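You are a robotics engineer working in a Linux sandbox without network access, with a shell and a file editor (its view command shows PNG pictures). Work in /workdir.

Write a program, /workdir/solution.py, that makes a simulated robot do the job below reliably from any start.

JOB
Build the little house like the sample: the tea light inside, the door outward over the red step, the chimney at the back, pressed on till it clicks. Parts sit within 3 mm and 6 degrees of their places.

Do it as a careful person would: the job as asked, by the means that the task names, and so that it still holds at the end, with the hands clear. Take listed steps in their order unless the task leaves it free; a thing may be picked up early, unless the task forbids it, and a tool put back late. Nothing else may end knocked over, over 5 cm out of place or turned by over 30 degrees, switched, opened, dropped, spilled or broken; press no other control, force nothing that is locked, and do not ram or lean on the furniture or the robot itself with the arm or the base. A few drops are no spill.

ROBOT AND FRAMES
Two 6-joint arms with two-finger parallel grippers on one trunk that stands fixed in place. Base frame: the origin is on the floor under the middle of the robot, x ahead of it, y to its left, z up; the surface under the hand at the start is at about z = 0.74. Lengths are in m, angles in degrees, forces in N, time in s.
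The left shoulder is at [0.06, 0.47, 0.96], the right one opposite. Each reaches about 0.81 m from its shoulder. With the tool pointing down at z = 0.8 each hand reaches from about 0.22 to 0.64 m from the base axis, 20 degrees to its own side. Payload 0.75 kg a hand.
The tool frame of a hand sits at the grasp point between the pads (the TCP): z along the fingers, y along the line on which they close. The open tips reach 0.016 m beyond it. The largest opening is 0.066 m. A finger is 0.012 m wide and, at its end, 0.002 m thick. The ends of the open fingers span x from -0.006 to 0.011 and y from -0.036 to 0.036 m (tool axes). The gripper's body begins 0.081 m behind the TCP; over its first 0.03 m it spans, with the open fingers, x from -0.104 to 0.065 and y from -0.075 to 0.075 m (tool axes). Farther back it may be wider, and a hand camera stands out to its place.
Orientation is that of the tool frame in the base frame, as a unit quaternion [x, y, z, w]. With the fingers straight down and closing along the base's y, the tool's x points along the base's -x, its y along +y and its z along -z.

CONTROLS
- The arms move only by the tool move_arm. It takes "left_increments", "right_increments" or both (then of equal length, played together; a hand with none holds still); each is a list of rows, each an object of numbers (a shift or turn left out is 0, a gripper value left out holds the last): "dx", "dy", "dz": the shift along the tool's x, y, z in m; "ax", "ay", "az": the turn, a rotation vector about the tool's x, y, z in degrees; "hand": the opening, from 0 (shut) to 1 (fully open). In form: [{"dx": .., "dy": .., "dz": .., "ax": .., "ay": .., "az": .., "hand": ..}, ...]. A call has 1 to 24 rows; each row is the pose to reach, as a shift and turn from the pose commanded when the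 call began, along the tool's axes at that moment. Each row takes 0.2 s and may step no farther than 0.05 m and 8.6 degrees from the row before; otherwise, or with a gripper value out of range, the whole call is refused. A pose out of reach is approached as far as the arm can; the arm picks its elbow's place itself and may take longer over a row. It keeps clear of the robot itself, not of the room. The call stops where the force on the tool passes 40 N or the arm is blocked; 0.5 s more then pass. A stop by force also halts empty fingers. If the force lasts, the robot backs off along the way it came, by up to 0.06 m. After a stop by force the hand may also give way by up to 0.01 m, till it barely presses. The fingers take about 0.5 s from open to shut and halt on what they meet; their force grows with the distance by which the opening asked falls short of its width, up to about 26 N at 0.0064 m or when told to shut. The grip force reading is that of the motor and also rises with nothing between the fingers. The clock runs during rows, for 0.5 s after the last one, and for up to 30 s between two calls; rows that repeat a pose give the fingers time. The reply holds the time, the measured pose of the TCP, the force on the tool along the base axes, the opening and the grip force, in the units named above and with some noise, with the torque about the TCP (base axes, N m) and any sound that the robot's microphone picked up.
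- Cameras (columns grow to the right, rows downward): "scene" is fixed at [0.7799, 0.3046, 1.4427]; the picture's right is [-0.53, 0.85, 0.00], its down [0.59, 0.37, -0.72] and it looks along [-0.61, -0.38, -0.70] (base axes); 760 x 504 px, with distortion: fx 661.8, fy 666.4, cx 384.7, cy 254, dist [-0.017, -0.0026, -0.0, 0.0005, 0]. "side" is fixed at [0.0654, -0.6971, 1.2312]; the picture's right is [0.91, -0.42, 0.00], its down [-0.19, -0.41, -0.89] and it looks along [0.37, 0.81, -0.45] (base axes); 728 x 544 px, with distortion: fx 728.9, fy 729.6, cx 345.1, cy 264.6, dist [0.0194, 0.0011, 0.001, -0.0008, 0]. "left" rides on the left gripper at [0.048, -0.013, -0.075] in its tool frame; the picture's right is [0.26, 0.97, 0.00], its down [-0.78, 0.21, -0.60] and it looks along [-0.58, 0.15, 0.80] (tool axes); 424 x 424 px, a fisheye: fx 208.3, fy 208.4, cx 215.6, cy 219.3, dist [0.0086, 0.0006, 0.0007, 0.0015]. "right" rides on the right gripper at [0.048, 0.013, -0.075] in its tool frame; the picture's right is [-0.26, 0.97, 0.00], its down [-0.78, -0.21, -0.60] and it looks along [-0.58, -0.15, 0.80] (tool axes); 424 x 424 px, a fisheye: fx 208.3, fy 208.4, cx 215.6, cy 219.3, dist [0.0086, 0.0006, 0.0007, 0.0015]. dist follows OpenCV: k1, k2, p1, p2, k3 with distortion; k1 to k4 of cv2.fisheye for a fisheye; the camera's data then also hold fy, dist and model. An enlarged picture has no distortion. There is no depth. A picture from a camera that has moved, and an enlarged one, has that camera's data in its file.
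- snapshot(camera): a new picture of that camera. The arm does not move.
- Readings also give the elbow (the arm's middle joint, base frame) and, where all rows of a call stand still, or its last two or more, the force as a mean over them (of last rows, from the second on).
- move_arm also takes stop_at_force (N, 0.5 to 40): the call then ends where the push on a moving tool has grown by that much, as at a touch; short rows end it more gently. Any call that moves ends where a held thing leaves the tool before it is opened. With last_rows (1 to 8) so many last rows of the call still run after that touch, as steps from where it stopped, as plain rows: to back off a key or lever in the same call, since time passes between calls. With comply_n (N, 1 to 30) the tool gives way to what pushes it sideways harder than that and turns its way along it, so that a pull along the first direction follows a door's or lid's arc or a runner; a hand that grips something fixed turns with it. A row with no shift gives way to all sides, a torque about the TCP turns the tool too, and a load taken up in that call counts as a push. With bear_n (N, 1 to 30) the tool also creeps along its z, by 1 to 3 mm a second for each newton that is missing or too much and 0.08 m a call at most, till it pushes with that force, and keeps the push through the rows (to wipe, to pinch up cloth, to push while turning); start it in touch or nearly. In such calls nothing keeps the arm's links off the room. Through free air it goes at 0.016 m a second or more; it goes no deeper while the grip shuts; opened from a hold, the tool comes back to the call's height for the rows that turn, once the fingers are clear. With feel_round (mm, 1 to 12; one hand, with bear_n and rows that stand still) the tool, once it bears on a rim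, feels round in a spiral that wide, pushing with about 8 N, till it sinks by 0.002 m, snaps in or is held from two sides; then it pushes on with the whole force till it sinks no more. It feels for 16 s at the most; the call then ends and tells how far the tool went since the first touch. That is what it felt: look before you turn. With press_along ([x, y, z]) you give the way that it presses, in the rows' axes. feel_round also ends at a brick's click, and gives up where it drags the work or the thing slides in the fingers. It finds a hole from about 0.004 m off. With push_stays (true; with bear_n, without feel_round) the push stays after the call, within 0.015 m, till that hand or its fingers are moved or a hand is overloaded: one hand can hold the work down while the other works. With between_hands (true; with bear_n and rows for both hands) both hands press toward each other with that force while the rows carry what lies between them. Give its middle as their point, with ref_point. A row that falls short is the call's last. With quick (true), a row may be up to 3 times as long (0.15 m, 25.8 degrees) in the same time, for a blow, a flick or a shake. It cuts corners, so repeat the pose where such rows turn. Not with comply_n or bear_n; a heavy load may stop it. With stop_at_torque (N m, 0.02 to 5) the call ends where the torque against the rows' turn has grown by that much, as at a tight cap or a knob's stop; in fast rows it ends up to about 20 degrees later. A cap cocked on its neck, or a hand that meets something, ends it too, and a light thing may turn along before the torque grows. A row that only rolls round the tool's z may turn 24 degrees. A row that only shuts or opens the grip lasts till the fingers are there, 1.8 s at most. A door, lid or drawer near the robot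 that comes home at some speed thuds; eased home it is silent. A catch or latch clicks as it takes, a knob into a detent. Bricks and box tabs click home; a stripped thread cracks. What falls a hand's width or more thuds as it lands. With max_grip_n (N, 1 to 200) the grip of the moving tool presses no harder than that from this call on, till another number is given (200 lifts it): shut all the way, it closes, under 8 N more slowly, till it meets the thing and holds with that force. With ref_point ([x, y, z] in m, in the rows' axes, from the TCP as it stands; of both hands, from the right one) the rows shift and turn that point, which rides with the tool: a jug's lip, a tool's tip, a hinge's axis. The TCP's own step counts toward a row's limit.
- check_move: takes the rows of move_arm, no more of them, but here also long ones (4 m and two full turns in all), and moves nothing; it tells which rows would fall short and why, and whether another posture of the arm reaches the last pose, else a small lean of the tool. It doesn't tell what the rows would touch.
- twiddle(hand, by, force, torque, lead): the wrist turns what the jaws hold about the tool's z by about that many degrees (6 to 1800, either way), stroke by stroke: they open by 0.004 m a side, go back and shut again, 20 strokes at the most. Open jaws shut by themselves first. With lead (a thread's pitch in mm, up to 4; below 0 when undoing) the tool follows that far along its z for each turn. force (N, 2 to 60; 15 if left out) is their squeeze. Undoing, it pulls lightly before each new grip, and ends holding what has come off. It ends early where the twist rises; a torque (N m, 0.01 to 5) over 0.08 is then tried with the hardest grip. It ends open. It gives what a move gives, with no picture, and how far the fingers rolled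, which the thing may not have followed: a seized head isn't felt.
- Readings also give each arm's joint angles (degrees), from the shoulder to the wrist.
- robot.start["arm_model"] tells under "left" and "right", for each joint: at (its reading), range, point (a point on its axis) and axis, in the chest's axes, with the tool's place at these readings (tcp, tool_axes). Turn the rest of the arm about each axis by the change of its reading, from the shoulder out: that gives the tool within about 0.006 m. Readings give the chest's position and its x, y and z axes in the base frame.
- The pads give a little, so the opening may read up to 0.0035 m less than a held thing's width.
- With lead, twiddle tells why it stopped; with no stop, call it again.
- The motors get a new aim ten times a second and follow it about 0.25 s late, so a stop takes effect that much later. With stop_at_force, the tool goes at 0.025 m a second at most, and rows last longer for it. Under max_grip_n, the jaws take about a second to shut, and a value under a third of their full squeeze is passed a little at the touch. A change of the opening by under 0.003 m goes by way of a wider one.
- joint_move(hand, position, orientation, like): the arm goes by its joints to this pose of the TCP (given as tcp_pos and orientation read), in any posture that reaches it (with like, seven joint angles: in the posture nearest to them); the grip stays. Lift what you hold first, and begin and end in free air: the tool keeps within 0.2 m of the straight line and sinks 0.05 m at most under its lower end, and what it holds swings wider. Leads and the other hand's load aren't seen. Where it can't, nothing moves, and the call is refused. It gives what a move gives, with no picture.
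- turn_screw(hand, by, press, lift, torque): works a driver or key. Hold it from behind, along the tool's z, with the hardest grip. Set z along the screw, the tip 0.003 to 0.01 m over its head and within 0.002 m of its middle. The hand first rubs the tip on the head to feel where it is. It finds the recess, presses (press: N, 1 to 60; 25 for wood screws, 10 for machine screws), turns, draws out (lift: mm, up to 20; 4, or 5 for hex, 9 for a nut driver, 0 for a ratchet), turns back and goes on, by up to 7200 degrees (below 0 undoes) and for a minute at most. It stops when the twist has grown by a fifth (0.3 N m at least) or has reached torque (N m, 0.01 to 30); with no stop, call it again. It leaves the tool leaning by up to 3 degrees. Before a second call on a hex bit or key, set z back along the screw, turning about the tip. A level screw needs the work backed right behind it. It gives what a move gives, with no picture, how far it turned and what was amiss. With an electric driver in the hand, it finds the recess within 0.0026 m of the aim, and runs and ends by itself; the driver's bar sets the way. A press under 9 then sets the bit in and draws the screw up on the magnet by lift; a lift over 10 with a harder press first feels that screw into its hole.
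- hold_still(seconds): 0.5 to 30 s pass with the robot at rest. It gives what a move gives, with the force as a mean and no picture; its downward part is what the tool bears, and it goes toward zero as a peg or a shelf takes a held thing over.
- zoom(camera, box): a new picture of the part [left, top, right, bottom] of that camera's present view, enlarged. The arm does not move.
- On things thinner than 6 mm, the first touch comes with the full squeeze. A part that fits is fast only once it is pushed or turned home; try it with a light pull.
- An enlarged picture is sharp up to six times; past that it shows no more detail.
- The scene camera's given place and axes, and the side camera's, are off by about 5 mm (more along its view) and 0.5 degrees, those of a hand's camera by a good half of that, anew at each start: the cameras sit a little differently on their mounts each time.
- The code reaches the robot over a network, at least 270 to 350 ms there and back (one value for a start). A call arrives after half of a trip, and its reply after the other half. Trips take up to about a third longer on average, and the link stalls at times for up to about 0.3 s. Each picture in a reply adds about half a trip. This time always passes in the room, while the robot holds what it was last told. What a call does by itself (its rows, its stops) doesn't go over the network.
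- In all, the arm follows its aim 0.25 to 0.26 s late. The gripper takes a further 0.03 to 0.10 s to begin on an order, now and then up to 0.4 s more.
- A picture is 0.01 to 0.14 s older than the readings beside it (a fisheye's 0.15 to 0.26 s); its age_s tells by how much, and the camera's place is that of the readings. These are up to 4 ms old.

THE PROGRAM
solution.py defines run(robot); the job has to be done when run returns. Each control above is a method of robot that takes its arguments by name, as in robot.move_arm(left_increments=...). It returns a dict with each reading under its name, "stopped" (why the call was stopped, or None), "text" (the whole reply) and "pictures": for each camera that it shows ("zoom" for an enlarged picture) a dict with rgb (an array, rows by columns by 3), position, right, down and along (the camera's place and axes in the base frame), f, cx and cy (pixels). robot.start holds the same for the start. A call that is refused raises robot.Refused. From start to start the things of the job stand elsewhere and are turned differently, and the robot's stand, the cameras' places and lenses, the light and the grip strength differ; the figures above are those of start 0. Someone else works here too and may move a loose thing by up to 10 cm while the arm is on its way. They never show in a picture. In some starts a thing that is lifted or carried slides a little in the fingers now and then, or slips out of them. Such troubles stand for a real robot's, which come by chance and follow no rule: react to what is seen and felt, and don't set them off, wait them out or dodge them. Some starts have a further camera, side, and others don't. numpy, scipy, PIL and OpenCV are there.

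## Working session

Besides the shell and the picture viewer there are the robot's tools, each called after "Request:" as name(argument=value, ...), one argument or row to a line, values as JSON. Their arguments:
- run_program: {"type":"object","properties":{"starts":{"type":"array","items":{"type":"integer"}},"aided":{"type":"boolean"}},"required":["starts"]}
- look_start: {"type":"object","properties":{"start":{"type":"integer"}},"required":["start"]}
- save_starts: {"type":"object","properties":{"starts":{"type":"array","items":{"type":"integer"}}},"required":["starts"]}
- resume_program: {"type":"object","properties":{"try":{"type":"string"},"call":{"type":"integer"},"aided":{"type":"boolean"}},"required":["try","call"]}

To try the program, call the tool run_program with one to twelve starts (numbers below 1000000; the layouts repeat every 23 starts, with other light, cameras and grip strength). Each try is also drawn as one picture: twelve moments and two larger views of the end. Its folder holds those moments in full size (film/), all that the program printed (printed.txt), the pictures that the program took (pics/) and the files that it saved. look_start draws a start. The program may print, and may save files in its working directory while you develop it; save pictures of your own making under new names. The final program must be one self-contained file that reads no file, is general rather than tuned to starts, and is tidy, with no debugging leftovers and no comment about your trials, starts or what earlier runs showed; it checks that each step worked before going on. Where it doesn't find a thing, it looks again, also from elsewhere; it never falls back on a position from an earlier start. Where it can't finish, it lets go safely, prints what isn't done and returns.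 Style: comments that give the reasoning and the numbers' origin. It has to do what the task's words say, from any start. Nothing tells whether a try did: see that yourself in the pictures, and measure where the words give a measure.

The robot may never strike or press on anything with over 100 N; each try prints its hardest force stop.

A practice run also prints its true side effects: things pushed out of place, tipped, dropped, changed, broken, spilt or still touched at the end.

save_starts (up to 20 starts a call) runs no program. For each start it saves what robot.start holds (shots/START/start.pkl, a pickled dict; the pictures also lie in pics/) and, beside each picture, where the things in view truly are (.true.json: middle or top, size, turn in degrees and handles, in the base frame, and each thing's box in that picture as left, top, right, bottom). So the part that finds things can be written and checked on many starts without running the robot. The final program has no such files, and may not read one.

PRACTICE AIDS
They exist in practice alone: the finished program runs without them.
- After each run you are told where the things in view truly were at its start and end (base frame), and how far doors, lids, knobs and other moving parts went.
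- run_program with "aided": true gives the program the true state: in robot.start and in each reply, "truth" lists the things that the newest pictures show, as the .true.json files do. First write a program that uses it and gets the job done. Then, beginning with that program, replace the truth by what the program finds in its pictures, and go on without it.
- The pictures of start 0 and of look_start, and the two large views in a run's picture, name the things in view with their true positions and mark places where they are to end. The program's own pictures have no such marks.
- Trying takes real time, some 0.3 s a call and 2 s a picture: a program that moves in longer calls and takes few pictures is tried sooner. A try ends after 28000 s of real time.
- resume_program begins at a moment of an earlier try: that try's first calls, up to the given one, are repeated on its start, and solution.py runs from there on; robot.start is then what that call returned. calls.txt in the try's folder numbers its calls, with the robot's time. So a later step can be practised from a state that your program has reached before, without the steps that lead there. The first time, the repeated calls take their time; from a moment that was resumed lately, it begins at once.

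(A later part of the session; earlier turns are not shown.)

Request:
run_program(
  starts=[18,5],
)

```text
start 18: the program ran to its end; ended at 830 s after 361 calls; force stops 0; side effects: none; picture: runs/013_start18/film.png
truly, at the start (base frame, m): house base middle [0.446, -0.163, 0.754], turned -63.0 degrees; battery tea light middle [0.284, -0.217, 0.758], turned -35.0 degrees; door gable middle [0.382, -0.008, 0.801], turned -3.0 degrees; window gable middle [0.386, 0.068, 0.801], turned -3.0 degrees; side wall middle [0.384, 0.03, 0.782], turned -3.0 degrees; side wall middle [0.38, -0.045, 0.782], turned -3.0 degrees; house roof middle [0.313, -0.32, 0.777], turned -81.0 degrees; chimney middle [0.417, -0.275, 0.752], turned -89.0 degrees; parts holder middle [0.383, 0.011, 0.748], turned -93.0 degrees; blue rag middle [0.589, 0.066, 0.743], its own corners [[0.507, 0.136, 0.743], [0.519, -0.011, 0.743], [0.665, -0.003, 0.746], [0.654, 0.144, 0.743]], 100% lying open; finished house middle [0.463, -0.439, 0.823], turned -115.0 degrees; sample card middle [0.299, -0.465, 0.752], turned -90.0 degrees
truly, at the end (base frame, m): house base middle [0.446, -0.163, 0.754], turned -63.0 degrees; battery tea light middle [0.447, -0.162, 0.776], turned -70.0 degrees; door gable middle [0.417, -0.177, 0.811], turned -64.0 degrees; window gable middle [0.479, -0.146, 0.811], turned 117.0 degrees; side wall middle [0.43, -0.131, 0.792], turned 26.0 degrees; side wall middle [0.462, -0.194, 0.792], turned 27.0 degrees; house roof middle [0.454, -0.157, 0.856], turned -65.0 degrees; chimney middle [0.48, -0.145, 0.894], turned -3.0 degrees; sample card middle [0.299, -0.465, 0.752], turned -90.0 degrees; finished house middle [0.463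, -0.439, 0.823], turned -115.0 degrees; staff middle [0.425, -0.687, 0.817], turned -90.0 degrees; hat bobble middle [0.28, -0.7, 0.749], turned -90.0 degrees; toy drum middle [0.34, -0.7, 0.752], turned -90.0 degrees; nutcracker arm middle [0.425, -0.735, 0.78], turned -90.0 degrees

start 5: the program ran to its end; ended at 781 s after 350 calls; force stops 0; side effects: none; picture: runs/013_start5/film.png
truly, at the start (base frame, m): house base middle [0.471, -0.036, 0.754], turned 15.0 degrees; battery tea light middle [0.326, -0.063, 0.758], turned 139.0 degrees; door gable middle [0.371, 0.138, 0.801], turned -7.0 degrees; window gable middle [0.38, 0.214, 0.801], turned -7.0 degrees; side wall middle [0.376, 0.176, 0.782], turned -7.0 degrees; side wall middle [0.366, 0.101, 0.782], turned -7.0 degrees; house roof middle [0.441, -0.176, 0.777], turned -83.0 degrees; chimney middle [0.231, 0.012, 0.752], turned 12.0 degrees; parts holder middle [0.373, 0.157, 0.748], turned -97.0 degrees; sample card middle [0.299, -0.315, 0.752], turned -90.0 degrees; finished house middle [0.449, -0.341, 0.823], turned -85.0 degrees
truly, at the end (base frame, m): house base middle [0.421, -0.009, 0.754], turned 4.0 degrees; battery tea light middle [0.422, -0.008, 0.776], turned 113.0 degrees; door gable middle [0.424, -0.041, 0.811], turned 4.0 degrees; window gable middle [0.419, 0.023, 0.811], turned 3.0 degrees; side wall middle [0.386, -0.011, 0.792], turned -87.0 degrees; side wall middle [0.456, -0.007, 0.792], turned -87.0 degrees; house roof middle [0.44, -0.175, 0.777], turned -83.0 degrees; chimney middle [0.231, 0.012, 0.752], turned 12.0 degrees; finished house middle [0.449, -0.341, 0.823], turned -85.0 degrees; sample card middle [0.299, -0.315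, 0.752], turned -90.0 degrees; staff middle [0.425, -0.537, 0.817], turned -90.0 degrees; parts holder middle [0.366, 0.167, 0.748], turned -97.0 degrees; decoupage glue lid middle [0.583, -0.552, 0.832], turned -110.0 degrees; decoupage glue jar middle [0.583, -0.552, 0.788], turned -110.0 degrees; toy drum middle [0.34, -0.55, 0.752], turned -90.0 degrees; long gingham paper middle [0.739, -0.431, 0.745], its own corners [[0.583, -0.399, 0.745], [0.626, -0.543, 0.745], [0.894, -0.464, 0.745], [0.852, -0.32, 0.745]], 100% lying open
ns)
    ~~~~~~~~~^^^^^^^^^^^^^^^^^^^^^^^^
  File "solution.py", line 771, in send
    raise Trouble(f"the {self.side} arm stopped: {reply['stopped']}")
<run_path>.Trouble: the right arm stopped: stopped in row 11 (right hand): the held thing left the tool; the commanded pose is now the measured one
```

```bash
cd /workdir && ls runs/013_start18 | head -20; wc runs/013_start18/trace.txt; cut -c1-210 runs/013_start18/trace.txt | sed 's/  */ /g' | head -120
```

```text
calls.txt
film
film.png
log.pkl
o
o011.jpg
o012.jpg
o013.jpg
o014.jpg
o015.jpg
o016.jpg
o020.jpg
o022.jpg
o024.jpg
o025.jpg
o026.jpg
o029.jpg
o031.jpg
o033.jpg
o034.jpg
  328  5268 28020 runs/013_start18/trace.txt
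 0 0 SURVEY
 2 8 FIND sample base holder roof tea light chimney
 11 8 try scene sample 0.98 [ 465. -444. 740. -0. -0. -115.]
 11 8 try scene sample 0.98 [ 465. -445. 740. -0. -0. -115.]
 12 8 try scene base 0.89 [ 449. -168. 740. 0. 0. -64.]
 12 8 try scene base 0.88 [ 450. -168. 740. 0. 0. -64.]
 13 8 try scene holder 0.95 [386. 5. 740. -0. -0. -93.]
 13 8 try scene holder 0.95 [386. 6. 740. -0. -0. -93.]
 14 8 try scene roof 0.74 [ 316. -325. 740. 0. 0. -81.]
 14 8 try scene roof 0.74 [ 316. -325. 740. 0. 0. -81.]
 15 8 try scene tea light 0.93 [ 286. -222. 740. 0. 0. -0.]
 15 8 try scene tea light 0.93 [ 286. -222. 740. 0. 0. -0.]
 16 8 try scene chimney 1.00 [ 419. -281. 740. 0. 0. -2.]
 16 8 try scene chimney 1.00 [ 419. -281. 740. 0. 0. -2.]
 20 30 see left* sample+ 0.90/1096 [ 0. -4.4 1.3 -0.1 -1.4 0.9] 
 22 32 see left finger+ 0.91/94 [-3.5 -1.8 5.2 0. -0. 0.2] 
 24 34 see left finger+ 0.99/81 [ 0.2 -0. -0.3 -0. 0. 0. ] 
 25 34 see left* sample+ 0.95/630 [ 0.1 0.5 0.6 0.1 0. -0. ] MISS tea light,roof
 26 34 see left holder+ 0.99/505 [-0.1 0.6 0.9 0.1 0.1 0. ] 
 29 46 see right* sample+ 0.92/928 [ 4.2 -2.1 4.2 0.6 -0.8 -0.7] MISS holder,side wall,side wall,door gable,window gable
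 31 48 see right finger+ 1.00/95 [ 2.5 -2.5 -1.3 0.1 0. 0.1] 
 33 50 see right finger+ 1.00/73 [ 0.2 -0. -0.4 0. -0. -0. ] 
 34 50 see right* sample+ 0.93/854 [-0.1 -0.4 -0.1 -0. 0. -0.1] MISS holder,side wall,side wall,door gable,window gable
 35 50 see right base 0.99/537 [-0.5 0.3 1. 0.2 0.1 -0.1] 
 35 50 cal ('l', array([ 0.01, 0.5 , -0.96, -1.16, 0.55, -1.1 ])) ('r', array([-0.76, -0.41, 0.27, 0.4 , -0.12, -1.6 ]))
 35 50 MOUNT tea light
 35 50 TAKE right tea light G(lean 0 hd 60 tip [ 0. 0. 12.])
 38 57 see right* sample+ 0.95/774 [-1.9 0.8 0.3 0.2 -0.1 -0. ] MISS side wall,window gable
 39 57 see right tea light 0.98/193 [-0.1 0.5 1.7 0.1 0.1 0.4] 
 41 64 glide [-0.37 -0.6 -0.7 ] F [-0.2 -0.1 0.6] w 51.9 z 31.5
 42 64 see right tea light 0.97/189 [0. 0.1 1. 0. 0.1 0.4] 
 43 68 glide [-0.92 -0.1 0.51] F [ 0.3 -0.4 -1. ] w 51.9 z 23.5
 44 72 glide [1.16 0.93 0.83] F [-0.4 -0.9 0.7] w 51.9 z 11.5
 46 79 glide [ 1.12 -0.31 -2.53] F [ 1. 0.9 -1.3] w 35.0 z 20.0
 46 79 PUT right base 
 48 83 see right* sample+ 0.98/456 [ 0.4 0.9 0.3 -0. -0.1 0.1] MISS sample,side wall,side wall,door gable,window gable,roof
 49 83 see right base 0.96/381 [-0.3 0.4 0.6 -0.1 0.1 0. ] | tea light 0.88/163 [-1.1 -1.8 -0.4 -0.9 0.4 -0.1] 
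 50 83 see scene base 0.86/695 [ 0.3 0.3 -0.3 -0. -0.1 0. ] | tea light 0.51/135 [ 0.1 0. -0.3 0.4 0. 0. ] 
 51 83 see side base 0.88/559 [-0.6 -5.4 -1.5 -0.1 -0.2 0.2] | tea light 0.00/0 [ 0. 0. 0. -0. -0. 0.] MISS tea light
 53 90 glide [-0.3 -0.46 -1.98] F [-1.1 -0.6 -0.3] w 35.0 z 30.0
 54 90 see right base 0.97/394 [ 0.1 -0.5 -0.3 -0.1 0.1 0. ] | tea light 0.90/157 [ 0.1 0.5 0.5 -0.1 -0.1 -0.1] 
 55 90 see scene base 0.84/693 [ 0.2 0.3 -0.4 -0. -0. 0. ] | tea light 0.89/135 [ 0.1 0. -0.1 0.5 -0.1 0.3] 
 56 90 see side base 0.89/520 [ 0. 0. -0. 0. -0. 0.] | tea light 0.00/0 [ 0. -0. 0. 0. -0. -0.] MISS tea light
 57 96 glide [0.44 0.56 0.16] F [ 0.4 -1.1 -0.8] w 35.0 z 29.0
 58 99 glide [0.98 0.72 1.35] F [ 1.5 1.7 -0.1] w 35.0 z 29.0
 59 102 glide [-0.12 -1.27 0.1 ] F [-1.4 -1.4 -0.2] w 35.0 z 29.0
 60 105 glide [1.27 0.41 1.3 ] F [-1.8 -0.6 0.3] w 35.0 z 29.0
 61 110 glide [ 0. -0.2 0.46] F [-2.6 -1.6 0.7] w 35.0 z 21.5
 62 114 glide [0.57 0.04 3.1 ] F [-1.7 -1.8 3.5] w 35.0 z 16.0
 62 114 RELEASE right base 
 63 118 glide [-0.12 -0.03 0.08] F [-1.2 -1. -0.2] w 35.0 z 19.1
 65 123 glide [-1.27 -0.82 -4.64] F [ 2.5 1.6 -0.5] w 52.4 z 51.0
 67 125 see right base+ 0.97/532 [ 0.1 -0.3 -0.1 0. 0.1 -0. ] 
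 68 125 see scene base+ 0.89/887 [-0.1 0.5 -0.2 0. -0. 0. ] 
 69 125 see side base+ 0.86/624 [-0.2 0.2 -0. 0. -0. 0. ] 
 69 125 => tea light [ 0.39 0.81 0.28 0.79 -0.06 -0.2 ]
 69 125 cal ('l', array([ 0.08, 0.47, -0.88, -1.19, 0.57, -1.02])) ('r', array([-0.59, -0.53, 0.66, 0.33, -0.41, -1.34]))
 69 125 BRING_BASE_WITHIN_REACH
 69 125 MOUNT side wall
 69 125 TAKE right side wall G(lean 15 hd 0 tip [-7. 0. 47.])
 72 133 see right* sample+ 0.94/1045 [ 0.2 1.5 0.7 0.3 0. -0.1] 
 73 133 see right holder+ 0.93/538 [-0.2 0.4 0.4 0. 0.1 -0. ] 
 75 140 glide [-1.28 -0.34 -4.77] F [ 0.4 3.1 -0.6] w 14.0 z 83.0
 76 143 glide [ 0.26 -1.9 -1.27] F [ 0.8 0.9 -0.9] w 14.0 z 83.0
 77 146 glide [ 0.15 -0.45 0.27] F [ 1.1 1.3 -0.5] w 14.0 z 83.0
 78 146 see right holder+ 0.93/514 [-0. 0.5 0. 0. -0. -0. ] 
 79 150 glide [0.15 1.2 4.38] F [ 1.8 2. -0.2] w 14.0 z 75.0
 80 153 glide [-0.37 -0.03 1.08] F [-0.3 -0.6 0.8] w 14.0 z 75.0
 81 158 glide [-0.26 -0.11 -0.44] F [0.6 0.3 0.7] w 14.0 z 63.0
 83 164 glide [ 0.17 -1.41 -5.27] F [-1. -1.9 -1.7] w 5.1 z 36.0
 83 164 PUT right base 
 85 169 see right* sample+ 0.99/702 [ 0.1 0.2 0.5 0. -0.2 0.1] MISS side wall,door gable,window gable,roof
 86 169 see right base+ 0.98/634 [-0.1 0.3 0.6 0.2 0. 0. ] | side wall 0.98/95 [ 0.3 -0.1 0. 0.2 0. -0.1] 
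 87 169 see scene base+ 0.96/798 [ 0.1 0.2 -0.2 -0. -0. -0. ] | side wall 1.00/99 [-0. -0.1 0.1 0. -0.1 0.1] 
 88 169 see side base+ 0.90/736 [ 0. 0.1 -0.2 0.1 -0. -0. ] | side wall 0.92/137 [-0.2 0.1 0.2 -0.1 -0. 0.1] 
 90 177 glide [-0.17 -0.89 -0.92] F [-1. -0.5 0. ] w 5.1 z 38.0
 91 180 glide [-0.41 -1.24 -1.24] F [-1.5 -1. -1.4] w 5.1 z 38.0
 92 183 glide [ 1.57 -0.59 -0.86] F [ 1.5 0.5 -0.6] w 5.1 z 38.0
 93 186 glide [-0.88 0.54 -1.01] F [-0.2 -0.3 -1. ] w 5.1 z 38.0
 94 186 see right base+ 0.97/585 [-0. 0. -0. 0.2 0. 0. ] | side wall 0.99/96 [ 0.2 -0. 0. 0. 0.2 -0.1] 
 95 186 see scene base+ 0.95/765 [ 0.1 0.3 -0.2 -0. -0. 0. ] | side wall 0.99/80 [-0. -0. -0. 0.1 -0. -0. ] 
 96 186 see side base+ 0.89/663 [ 0. 0.1 -0.2 0. -0. -0. ] | side wall 0.92/123 [-0.1 0. 0.1 -0. -0. 0. ] 
 97 192 glide [-0.01 0.05 -0.64] F [ 0.1 0.5 -1.5] w 5.1 z 37.0
 98 197 glide [1.03 0.51 3.39] F [-0.8 -2. 0.8] w 5.1 z 29.5
 100 201 glide [0.43 1.67 1.26] F [ 0.9 0.5 -1.2] w 5.1 z 38.0
 101 204 glide [-0.62 0.23 -0.45] F [1.2 2. 0.1] w 5.1 z 38.0
 102 204 see right base+ 0.96/590 [-0.1 0.1 0.1 0.1 0. -0. ] | side wall 0.98/82 [ 0.1 -0.1 -0.1 -0. 0.1 -0. ] 
 103 204 see scene base+ 0.94/779 [ 0.1 0.2 -0.2 -0. -0. 0. ] | side wall 1.00/95 [-0. -0.1 0.2 0. -0.1 0. ] 
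 104 204 see side base+ 0.89/665 [ 0. 0. -0.2 0. -0. -0. ] | side wall 0.92/107 [-0.1 0. 0.1 -0. -0. 0. ] 
 105 210 glide [ 1.35 -1.28 0.68] F [-0.3 0.1 -0.8] w 5.1 z 37.0
 106 213 glide [-1.44 0.47 -0.55] F [0. 0.1 0.1] w 5.1 z 37.0
 107 216 glide [-0.51 -0.2 -0.27] F [-1.2 -0.5 -0.8] w 5.1 z 37.0
 108 221 glide [2.96 1.62 4.19] F [ 0.7 -0.4 2.4] w 5.1 z 29.5
 110 226 glide [0.44 0.99 1.14] F [-0.4 0.7 -0.3] w 5.1 z 38.0
 111 229 glide [0.78 0.08 1.25] F [ 0.6 0.4 -0.1] w 5.1 z 38.0
 112 229 see right base+ 0.97/609 [ 0. -0.1 0. 0.1 0. 0. ] | side wall 0.99/94 [ 0.2 -0.1 -0.2 -0.1 -0. -0.1] 
 113 229 see scene base+ 0.95/792 [ 0.1 0.2 -0.2 -0. -0. 0. ] | side wall 1.00/95 [-0. -0. 0.2 0. -0.1 0.1] 
 114 229 see side base+ 0.90/686 [ 0. 0. -0.1 0. -0. -0. ] | side wall 0.94/121 [-0.1 0.1 0. -0. 0. 0. ] 
 115 234 glide [1.4 1.5 1.89] F [0.5 0.4 0.9] w 5.1 z 37.0
 116 237 glide [-1.7 -0.84 -0.54] F [-0.5 -0.7 0.7] w 5.1 z 37.0
 117 240 glide [-0.99 -0.42 -0.94] F [-0.6 -0.8 -0.3] w 5.1 z 37.0
 118 243 glide [ 1.34 0.09 -0.55] F [-1.3 -0.3 -0.6] w 5.1 z 37.0
 119 248 glide [ 1.09 -0.15 1.34] F [-0.2 0.7 0.4] w 5.1 z 29.5
 120 253 glide [ 1.14 -0.01 2.87] F [-1.3 -0.1 1.2] w 5.1 z 24.0
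 120 253 RELEASE right base 
 121 256 glide [-0.47 -0.32 0.08] F [-0.3 -0.1 0. ] w 5.1 z 26.9
 123 262 glide [-0.81 -1.76 -5.81] F [ 1.6 0.7 -1. ] w 14.2 z 93.1
 125 264 see right base+ 0.98/714 [ 0. -0.1 -0.1 -0.1 0. 0. ] 
 126 264 see scene base+ 0.89/982 [-0. 0.3 -0.2 -0. -0. -0. ] 
 127 264 see side base+ 0.92/914 [-0. -0.2 -0.1 0. -0. 0. ] 
 127 264 => side wall [0.29 0.1 0.15 0.04 0.12 0.12]
 127 264 cal ('l', array([ 0.03, 0.44, -0.82, -1.18, 0.59, -1.14])) ('r', array([-0.57, -0.49, 0.59, 0.43, -0.43, -1.31]))
 127 264 MOUNT side wall
 127 264 TAKE right side wall G(lean 25 hd 0 tip [-7. 0. 47.])
 129 270 see right* sample+ 0.96/955 [ 0.7 0.7 -0.1 0.1 0. -0.1] MISS side wall,roof
 130 270 see right holder+ 0.97/575 [-0.4 0.4 0.4 0.1 0.1 0. ] 
 132 276 glide [-0.02 -1.56 -3.27] F [-0.7 -0.1 -1.1] w 14.2 z 83.0
 133 279 glide [0.33 1.42 1.62] F [-0.7 -4.3 0.1] w 14.2 z 83.0
 134 282 glide [-1.25 0.18 -1.31] F [ 0.9 2.1 -0.3] w 14.2 z 83.0
 135 285 glide [ 0.18 -0.53 -2.41] F [ 0.2 0.9 -0.7] w 14.2 z 83.0
```

View /workdir/runs/013_start18/film.png

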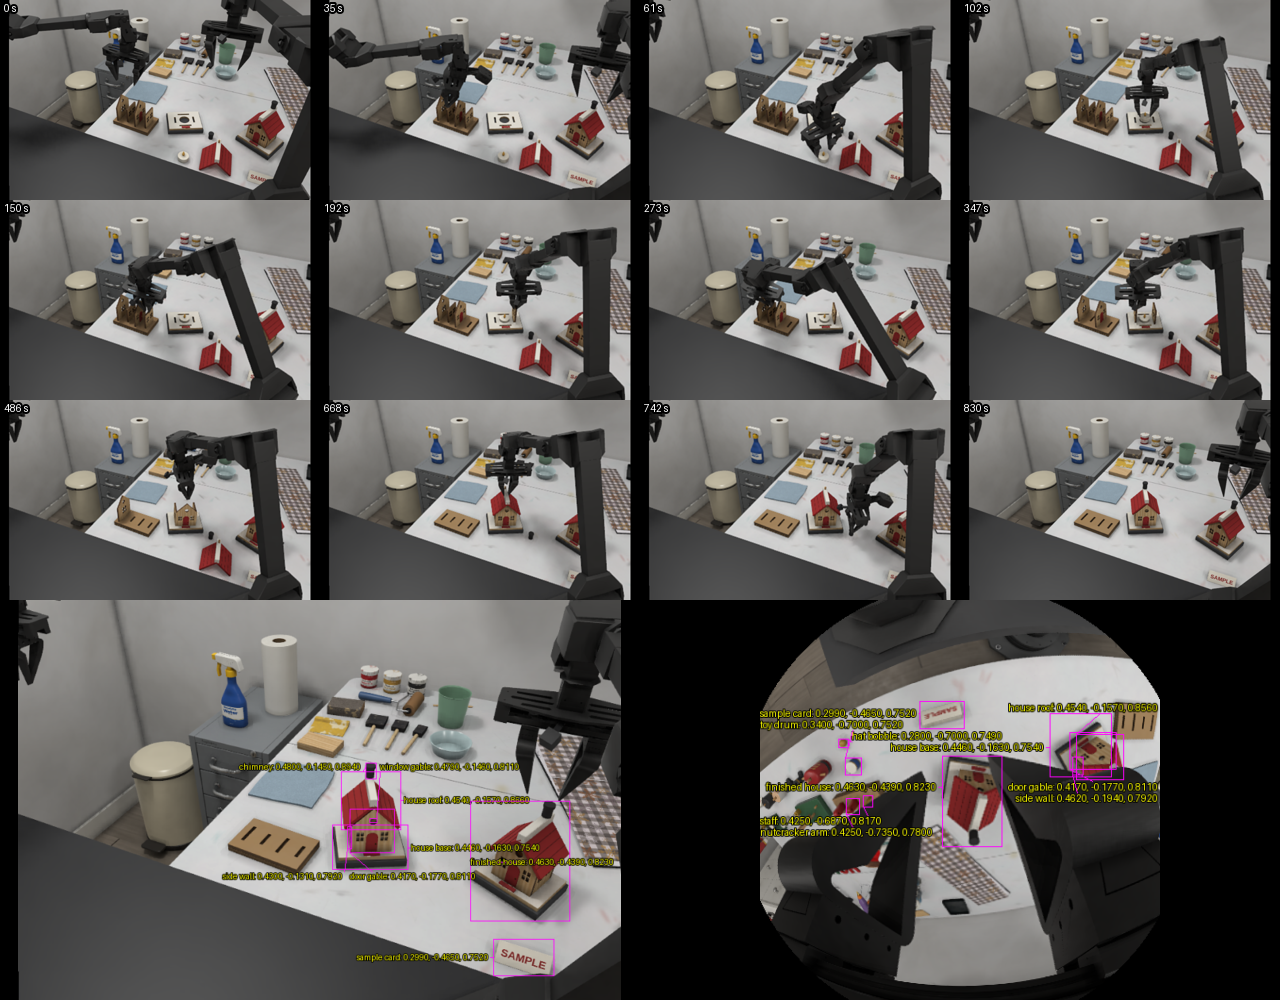

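```bash
cd /workdir && cat > dev/tr.sh <<'E'
# usage: tr.sh RUN FROM TO [grep -v pattern]
awk -v a=$2 -v b=$3 '$1+0>=a && $1+0<=b' /workdir/runs/$1/trace.txt | sed 's/  */ /g; s/\[ /[/g; s/ \]/]/g; s/-0\. /0 /g; s/\([0-9]\)\. /\1 /g;s/\([0-9]\)\.\]/\1]/g' | grep -v -E "${4:-^$}" | cut -c1-200
E
sh dev/tr.sh 013_start18 225 361 'see (scene|side)|cal'
```

```text
 226 498 glide [0.98 -0.26 0.59] F [1.6 4.4 -0.1] w 19.8 z 109.9
 227 501 glide [0.86 -0.02 2.22] F [1 2 0.3] w 19.8 z 109.9
 228 504 glide [0.88 -1.01 -0.22] F [0 0.2 0.5] w 19.8 z 109.9
 229 507 glide [0.49 0.86 1.21] F [0.3 -0.1 0.4] w 19.8 z 109.9
 230 507 see right holder+ 0.99/387 [0.2 0.8 -0.1 0.1 0 0.1] 
 232 512 glide [-0.69 -3.1 -8.81] F [1.7 3.5 -0.9] w 19.8 z 101.9
 233 515 glide [-0.38 -1.53 -3.59] F [0.1 -2 -1.3] w 19.8 z 101.9
 234 518 glide [-0.14 1.09 1.57] F [0.5 0 -0.6] w 19.8 z 101.9
 235 522 glide [0.33 0.72 1.05] F [0.9 3.8 -0.2] w 19.8 z 101.9
 236 526 glide [0.84 0.67 9.07] F [-1.7 -6.8 1.2] w 19.8 z 89.9
 238 532 glide [-0.62 2.42 -3.13] F [1.2 4.6 -0.3] w 4.8 z 35.9
 238 532 PUT right base 
 241 542 see right* sample+ 0.84/414 [-0.2 0.3 0.5 0.3 0 0.1] MISS sample,roof,chimney
 242 542 see right base+ 0.78/266 [0 0 0.4 0 0 -0.1] | window gable 0.84/151 [-2.7 0.5 -4.4 0 0.6 -0.2] MISS door gable
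 246 550 glide [4.02 0.79 6.13] F [-2.1 -1.3 0.1] w 4.8 z 38.0
 247 553 glide [0.13 0.38 2.59] F [-0.7 0 -0.1] w 4.8 z 38.0
 248 556 glide [0.68 -0.06 1.14] F [-3.1 -1.4 -0.2] w 4.8 z 38.0
 249 556 see right base+ 0.73/250 [0 -0.1 -0.2 0 0 0.1] | window gable 0.93/113 [0 -0.2 0 0 0 -0.1] MISS door gable
 252 562 glide [0.1 0.19 -0.3] F [0.2 0.3 -0.4] w 4.8 z 37.0
 253 567 glide [1.21 1.9 4.32] F [-0.1 -0.7 1.7] w 4.8 z 29.5
 255 572 glide [-1.11 -0.06 -2.18] F [-0.9 -1.1 -0.8] w 4.8 z 38.0
 256 575 glide [-0.01 0.27 -1.21] F [-1 -0.4 -0.8] w 4.8 z 38.0
 257 575 see right base+ 0.68/241 [-0.1 -0.2 -0.1 -0.1 0 0] | window gable 0.92/110 [-0.2 -0.5 -0.1 -0.3 0.1 -0] MISS door gable
 260 580 glide [0.61 0.8 1.06] F [-1.6 -0.8 -0.2] w 4.8 z 37.0
 261 583 glide [0.8 0.35 2.52] F [-1 -0.4 0.4] w 4.8 z 37.0
 262 586 glide [2.33 0.28 1.39] F [-0.5 0.7 0.3] w 4.8 z 37.0
 263 589 glide [-1.67 -1.14 -1.23] F [-2.3 -0.8 -0.2] w 4.9 z 37.0
 264 595 glide [-0.43 -0.97 0.11] F [-0.8 0 -1.1] w 4.8 z 29.5
 265 599 glide [0.53 -0.36 2.61] F [-3.7 -1.1 1.1] w 4.8 z 24.0
 265 599 RELEASE right base 
 266 602 glide [0.04 0.12 -0.04] F [-1.2 0.6 0.3] w 4.8 z 26.6
 268 608 glide [-2.54 -0.79 -2.9] F [-0.2 -1 -0.7] w 19.9 z 129.4
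 270 609 see right base+ 0.78/532 [0 0.1 -0.3 0.2 -0.1 0] MISS tea light
 272 609 => window gable [-0.32 0.24 0.11 -0.04 -0.05 -0.03]
 272 609 MOUNT roof
 272 609 TAKE right roof G(lean 5 hd 90 tip [0 0 54])
 275 618 see right* sample+ 0.99/357 [0 -0.5 -0.4 0 -0.1 0.1] MISS base,tea light,side wall,side wall,door gable,window gable,chimney
 276 618 see right roof 0.84/365 [-0.3 0.4 0.3 0.1 0.2 -0.1] 
 278 625 glide [-1.38 -1.07 -1.72] F [2.1 0.5 -1.4] w 28.0 z 74.0
 279 628 glide [-1.53 -0.39 0.93] F [-1 -0.7 -1.1] w 28.0 z 74.0
 280 631 glide [0.77 0.68 0.21] F [0.3 -0.7 0.1] w 28.0 z 74.0
 281 634 glide [0.62 -0.81 0.05] F [-0.9 -0.1 -0.4] w 28.0 z 74.0
 282 634 see right roof 0.89/334 [0.2 0.2 -0.2 0 0 -0] 
 284 640 glide [-2.26 -0.99 -0.75] F [-0.8 0.4 -0.2] w 28.0 z 66.0
 285 643 glide [0.75 1.52 0.4] F [-0.3 1.3 -0.2] w 28.0 z 66.0
 286 646 glide [0.08 -0.2 0.36] F [-1 -0.9 0.3] w 28.0 z 66.0
 287 650 glide [0.65 0.34 1.38] F [-1.1 -0.4 0.1] w 28.0 z 54.0
 289 656 glide [1.92 0.69 0.05] F [1.4 0.2 -0.6] w 13.0 z 20.0
 289 656 PUT right base 
 292 664 see right* sample+ 0.96/411 [0.5 -0.5 -0.3 -0.2 -0.1 0] MISS tea light,side wall,side wall,door gable,window gable
 293 664 see right base+ 0.95/77 [-0.2 0.4 -0.1 0 0 -0] | roof 0.87/232 [0.2 -1 -1.9 -0.2 -0.1 -0.1] MISS tea light,side wall,side wall,door gable,window gable
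 297 671 glide [-1.4 0.4 -1.98] F [-1 -1.1 -1.8] w 13.0 z 82.0
 298 674 glide [0.48 -0.31 -1.03] F [-0.2 0.8 -1.4] w 13.0 z 82.0
 299 674 see right base+ 0.99/77 [0.1 0.4 -0.1 0 0 -0] | roof 0.84/232 [-0.1 0 0 0.2 0 -0] MISS tea light,side wall,side wall,door gable,window gable
 302 680 glide [0.9 -0.99 -0.27] F [0.8 0.5 -0.4] w 13.0 z 81.0
 303 683 glide [0.08 -0.54 -0.84] F [0.5 0.3 -2] w 13.0 z 81.0
 304 686 glide [-1.56 -0.84 -0.2] F [-1.4 -0.9 -1] w 13.0 z 81.0
 305 689 glide [-0.18 1.78 3.23] F [-3.3 -1.8 -0.9] w 13.0 z 81.0
 306 693 glide [2.07 1.17 2.61] F [0.6 0.9 -0.1] w 13.0 z 76.0
 306 693 RELEASE right base 
 307 696 glide [1.4 0.56 0.03] F [0.7 -0.1 -0.9] w 13.0 z 78.6
 309 702 glide [-0.68 0.15 -1.21] F [0.2 -0.5 -0.9] w 28.1 z 154.3
 311 704 see right base+ 0.92/520 [-0.3 -0.3 0 0 0 -0] MISS tea light,side wall,side wall,door gable,window gable
 313 704 => roof [0.06 3.48 0.02 0.14 0.15 -0.35]
 313 704 MOUNT chimney
 313 704 TAKE right chimney G(lean 0 hd -60 tip [0 0 17])
 317 715 see right* sample+ 0.92/607 [-0.4 -0.7 -0.2 0.1 0.2 -0.1] MISS holder,tea light,side wall,side wall,door gable,window gable
 318 715 see right chimney 1.00/56 [0.5 -0.1 0.5 0.1 -0.1 -0.1] 
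 320 722 glide [1.06 0.56 0.06] F [0.4 0.7 -1.3] w 34.3 z 37.0
 321 724 glide [0.73 0.26 0.52] F [0.2 -0.9 -0.7] w 34.3 z 37.0
 322 724 see right chimney 1.00/69 [0 0 0 0 0 0] 
 323 729 glide [1.43 1.07 2.59] F [-0.8 1.2 0.3] w 34.3 z 29.0
 324 732 glide [-0.3 0.22 1.34] F [-2.3 -0.9 0.7] w 34.3 z 29.0
 325 736 glide [1.38 0.48 -0.7] F [0.1 -1.5 0.5] w 34.3 z 17.0
 327 742 glide [0.17 -0.21 -3.13] F [0.1 0.1 -1.1] w 17.2 z 20.0
 327 742 PUT right roof 
 330 750 see right* sample+ 0.96/545 [0.5 -0.7 0.3 -0.1 -0.1 -0.1] MISS base,tea light,side wall,side wall,door gable,window gable
 331 750 see right base+ 0.76/276 [0 0.6 0.3 0.1 -0.1 -0] | chimney 0.98/40 [0.2 0.5 0.1 0.8 -1 0] MISS tea light,side wall,side wall,door gable,window gable
 335 758 glide [-0.17 0.08 -3.18] F [0.5 1.2 -0.9] w 17.2 z 157.1
 336 761 glide [-2.31 -0.28 -1.57] F [-3.7 -2.1 -2.4] w 17.2 z 157.1
 337 764 glide [0.08 0.83 -2.48] F [0.7 0.9 -0.8] w 17.2 z 157.1
 338 767 glide [0.51 0.23 2.46] F [-1.3 -1.3 -0.8] w 17.2 z 157.1
 339 767 see right base+ 0.88/281 [-0.1 -0.4 -0.3 0 0 -0] | chimney 1.00/45 [0.2 -0.2 0 0.2 0 -0] MISS tea light,side wall,side wall,door gable,window gable
 342 772 glide [1.77 -0.57 1.19] F [0.9 1.2 0.9] w 17.2 z 156.0
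 343 776 glide [0.29 -0.95 -0.65] F [0.6 -0.1 0] w 17.2 z 156.0
 344 779 glide [-0.24 0.26 1.34] F [1.7 0.6 0.9] w 17.2 z 156.0
 345 782 glide [-0.03 -0.13 0.72] F [-1.3 -0.4 0] w 17.2 z 156.0
 346 787 glide [0.78 0.24 0.93] F [-0.9 -1.1 -1.7] w 17.2 z 148.5
 347 787 !! move_arm {'heard': 'snap'}
 347 792 glide [1.38 1.03 2.95] F [1.3 0.4 1.7] w 17.2 z 140.0
 347 792 PRESS right
 348 795 glide [2.65 1.57 5.64] F [0.8 0 4.9] w 17.2 z 137.0
 349 798 glide [1.51 0.98 8.81] F [-2.9 -1.8 3.6] w 17.2 z 134.0
 350 802 glide [2.22 1.48 11.46] F [-2 -2.8 6.1] w 17.2 z 131.0
 351 805 glide [4.36 2.67 14.11] F [1 2 9.6] w 17.2 z 128.0
 352 808 glide [4.17 2.27 16.88] F [-0.4 -0.6 11.2] w 17.2 z 125.0
 353 812 glide [6.55 3.93 18.97] F [-1.2 -1.2 10.7] w 17.2 z 122.0
 353 812 RELEASE right roof 
 354 816 glide [1.03 0.62 0.49] F [-0.9 0.7 0.9] w 17.3 z 141.0
 356 822 glide [-0.8 0.55 -4.59] F [4.3 3.1 -0.5] w 34.4 z 177.0
 358 823 see right base+ 0.51/461 [-1.1 5.4 -0.5 0.1 -0.1 -0.9] MISS base,tea light,side wall,side wall,door gable,window gable,chimney
 360 823 => chimney [4.67 -7.18 -0.1 -0.71 -2.33 -0.07]
```

```bash
cd /workdir && sh dev/tr.sh 013_start5 0 400 'see |cal|glide'; sh dev/tr.sh 013_start5 335 400
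```

```text
 0 0 SURVEY
 2 8 FIND sample base holder roof tea light chimney
 11 8 try scene sample 0.91 [432 -340 740 0 0 -85]
 11 8 try scene sample 0.90 [433 -340 740 0 0 -85]
 12 8 try scene base 0.96 [457 -35 740 0 0 14]
 12 8 try scene base 0.96 [457 -34 740 0 0 15]
 13 8 try scene holder 0.96 [360 158 740 0 0 -97]
 13 8 try scene holder 0.96 [360 159 740 0 0 -97]
 14 8 try scene roof 0.77 [426 -175 740 0 0 -83]
 14 8 try scene roof 0.77 [426 -175 740 0 0 -83]
 15 8 try scene tea light 0.87 [312 -61 740 0 0 -1]
 15 8 try scene tea light 0.89 [312 -61 740 0 0 179]
 16 8 try scene chimney 0.45 [218 14 740 0 0 -2]
 16 8 try scene chimney 0.45 [217 14 740 0 0 178]
 17 8 try scene chimney 0.01 [393 317 740 0 0 -0]
 17 8 try scene chimney 0.01 [393 318 740 0 0 -1]
 18 8 try scene chimney 0.00 [201 -194 740 0 0 0]
 18 8 try scene chimney 0.01 [199 -194 740 0 0 0]
 27 8 try side chimney 1.00 [230 11 740 0 0 2]
 27 8 try side chimney 1.00 [230 11 740 0 0 3]
 46 54 MOUNT tea light
 46 54 TAKE right tea light G(lean 10 hd -120 tip [0 0 12])
 61 93 PUT right base 
 93 169 RELEASE right base 
 100 180 => tea light [-0.23 -0.7 0.46 -0.13 -0.11 0.18]
 100 180 BRING_BASE_WITHIN_REACH
 100 180 SLIDE_BASE [395.6 8.2 5.1]
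 100 180 TAKE right base G(lean 10 hd 0 tip [0 0 22])
 122 237 => [416.04 -5.39 3.92]
 122 237 MOUNT side wall
 122 237 TAKE left side wall G(lean 25 hd 0 tip [-7 0 47])
 136 276 PUT left base 
 156 323 RELEASE left base 
 163 333 => side wall [0.04 0.12 0.13 -0.07 -0.05 0.09]
 163 333 MOUNT side wall
 163 333 TAKE left side wall G(lean 25 hd 0 tip [-7 0 47])
 177 374 PUT left base 
 237 517 RELEASE left base 
 244 527 => side wall [0.06 0.12 0.2 -0.07 -0.02 0.12]
 244 527 MOUNT door gable
 244 527 TAKE left door gable G(lean 30 hd 0 tip [0 0 74])
 260 570 PUT left base 
 280 617 RELEASE left base 
 287 627 => door gable [0.24 -0.06 0.12 0.06 0.08 0.25]
 287 627 MOUNT window gable
 287 627 TAKE left window gable G(lean 15 hd 0 tip [0 0 74])
 298 658 PUT left base 
 327 727 RELEASE left base 
 334 737 => window gable [-0.19 -0.22 0.1 0 0.03 -0.12]
 334 737 MOUNT roof
 334 737 TAKE right roof G(lean 10 hd 90 tip [0 0 54])
 349 778 PUT right base 
 350 778 !! move_arm {'stopped': 'stopped in row 11 (right hand): the held thing left the tool; the commanded pose is now the measured one', 'stopped in row 11 (right hand)': 'the held thing left the 
 350 781 TROUBLE the right arm stopped: stopped in row 11 (right hand): the held thing left the tool; the commanded pose is now the measured one
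 350 781 TROUBLE the right arm stopped: stopped in row 11 (right hand): the held thing left the tool; the commanded pose is now the measured one
 File "solution.py", line 1520, in run
 try: _run(robot)
 ~~~~^^^^^^^
 File "solution.py", line 1441, in run
 Builder(robot).build()
 ~~~~~~~~~~~~~~~~~~~~^^
 File "solution.py", line 1435, in build
 self.mount(part)
 ~~~~~~~~~~^^^^^^
 File "solution.py", line 1481, in g
 try: r=f(s,*a,**k)
 ~^^^^^^^^^^
 File "solution.py", line 1367, in mount
 self.put(arm, part.home, part.seats[index], part.depth)
 ~~~~~~~~^^^^^^^^^^^^^^^^^^^^^^^^^^^^^^^^^^^^^^^^^^^^^^^
 File "solution.py", line 1481, in g
 try: r=f(s,*a,**k)
 ~^^^^^^^^^^
 File "solution.py", line 1327, in put
 self.travel(arm, shift(*outward) @ over(depth + 16))
 ~~~~~~~~~~~^^^^^^^^^^^^^^^^^^^^^^^^^^^^^^^^^^^^^^^^^
 File "solution.py", line 1207, in travel
 self.go(arm, goal, opening)
 ~~~~~~~^^^^^^^^^^^^^^^^^^^^
 File "solution.py", line 1211, in go
 arm.follow(plan_way(arm, goal, obstacles, max(arm.width, opening or 0)))
 ~~~~~~~~~~^^^^^^^^^^^^^^^^^^^^^^^^^^^^^^^^^^^^^^^^^^^^^^^^^^^^^^^^^^^^^^
 File "solution.py", line 780, in follow
 self.send(aims, width, **options)
 ~~~~~~~~~^^^^^^^^^^^^^^^^^^^^^^^^
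 File "solution.py", line 771, in send
 raise Trouble(f"the {self.side} arm stopped: {reply['stopped']}")
<run_path>.Trouble: the right arm stopped: stopped in row 11 (right hand): the held thing left the tool; the commanded pose is now the measured one

 338 750 see right* sample+ 0.92/806 [0.6 0.8 -0.1 -0.3 -0.2 0.2] MISS holder,tea light,side wall,side wall,window gable,chimney
 339 750 see right roof 0.83/377 [0.1 0.4 -0.2 0 0 -0.1] 
 341 757 glide [-0.43 2 -0.64] F [0.5 0.7 0] w 28.0 z 74.0
 342 760 glide [0.06 -0.29 -0.98] F [0.3 -0.2 0] w 28.0 z 74.0
 343 760 see right roof 0.81/349 [0 0.4 -0.2 0 -0.1 -0] 
 345 765 glide [-1.3 -1.34 -3.27] F [0.4 0.1 -0.6] w 28.0 z 66.0
 346 768 glide [0.21 -0.22 0.03] F [-0.7 -0.6 -0.4] w 28.0 z 66.0
 347 772 glide [2.04 0.71 5.04] F [0 0.7 1.2] w 28.0 z 54.0
 349 778 glide [-1.84 -1.74 -3.63] F [-0.3 0.6 -1.7] w 13.1 z 20.0
 349 778 PUT right base 
 350 778 !! move_arm {'stopped': 'stopped in row 11 (right hand): the held thing left the tool; the commanded pose is now the measured one', 'stopped in row 11 (right hand)': 'the held thing left the 
 350 781 TROUBLE the right arm stopped: stopped in row 11 (right hand): the held thing left the tool; the commanded pose is now the measured one
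 350 781 TROUBLE the right arm stopped: stopped in row 11 (right hand): the held thing left the tool; the commanded pose is now the measured one
 350 781 Traceback (most recent call last):
```

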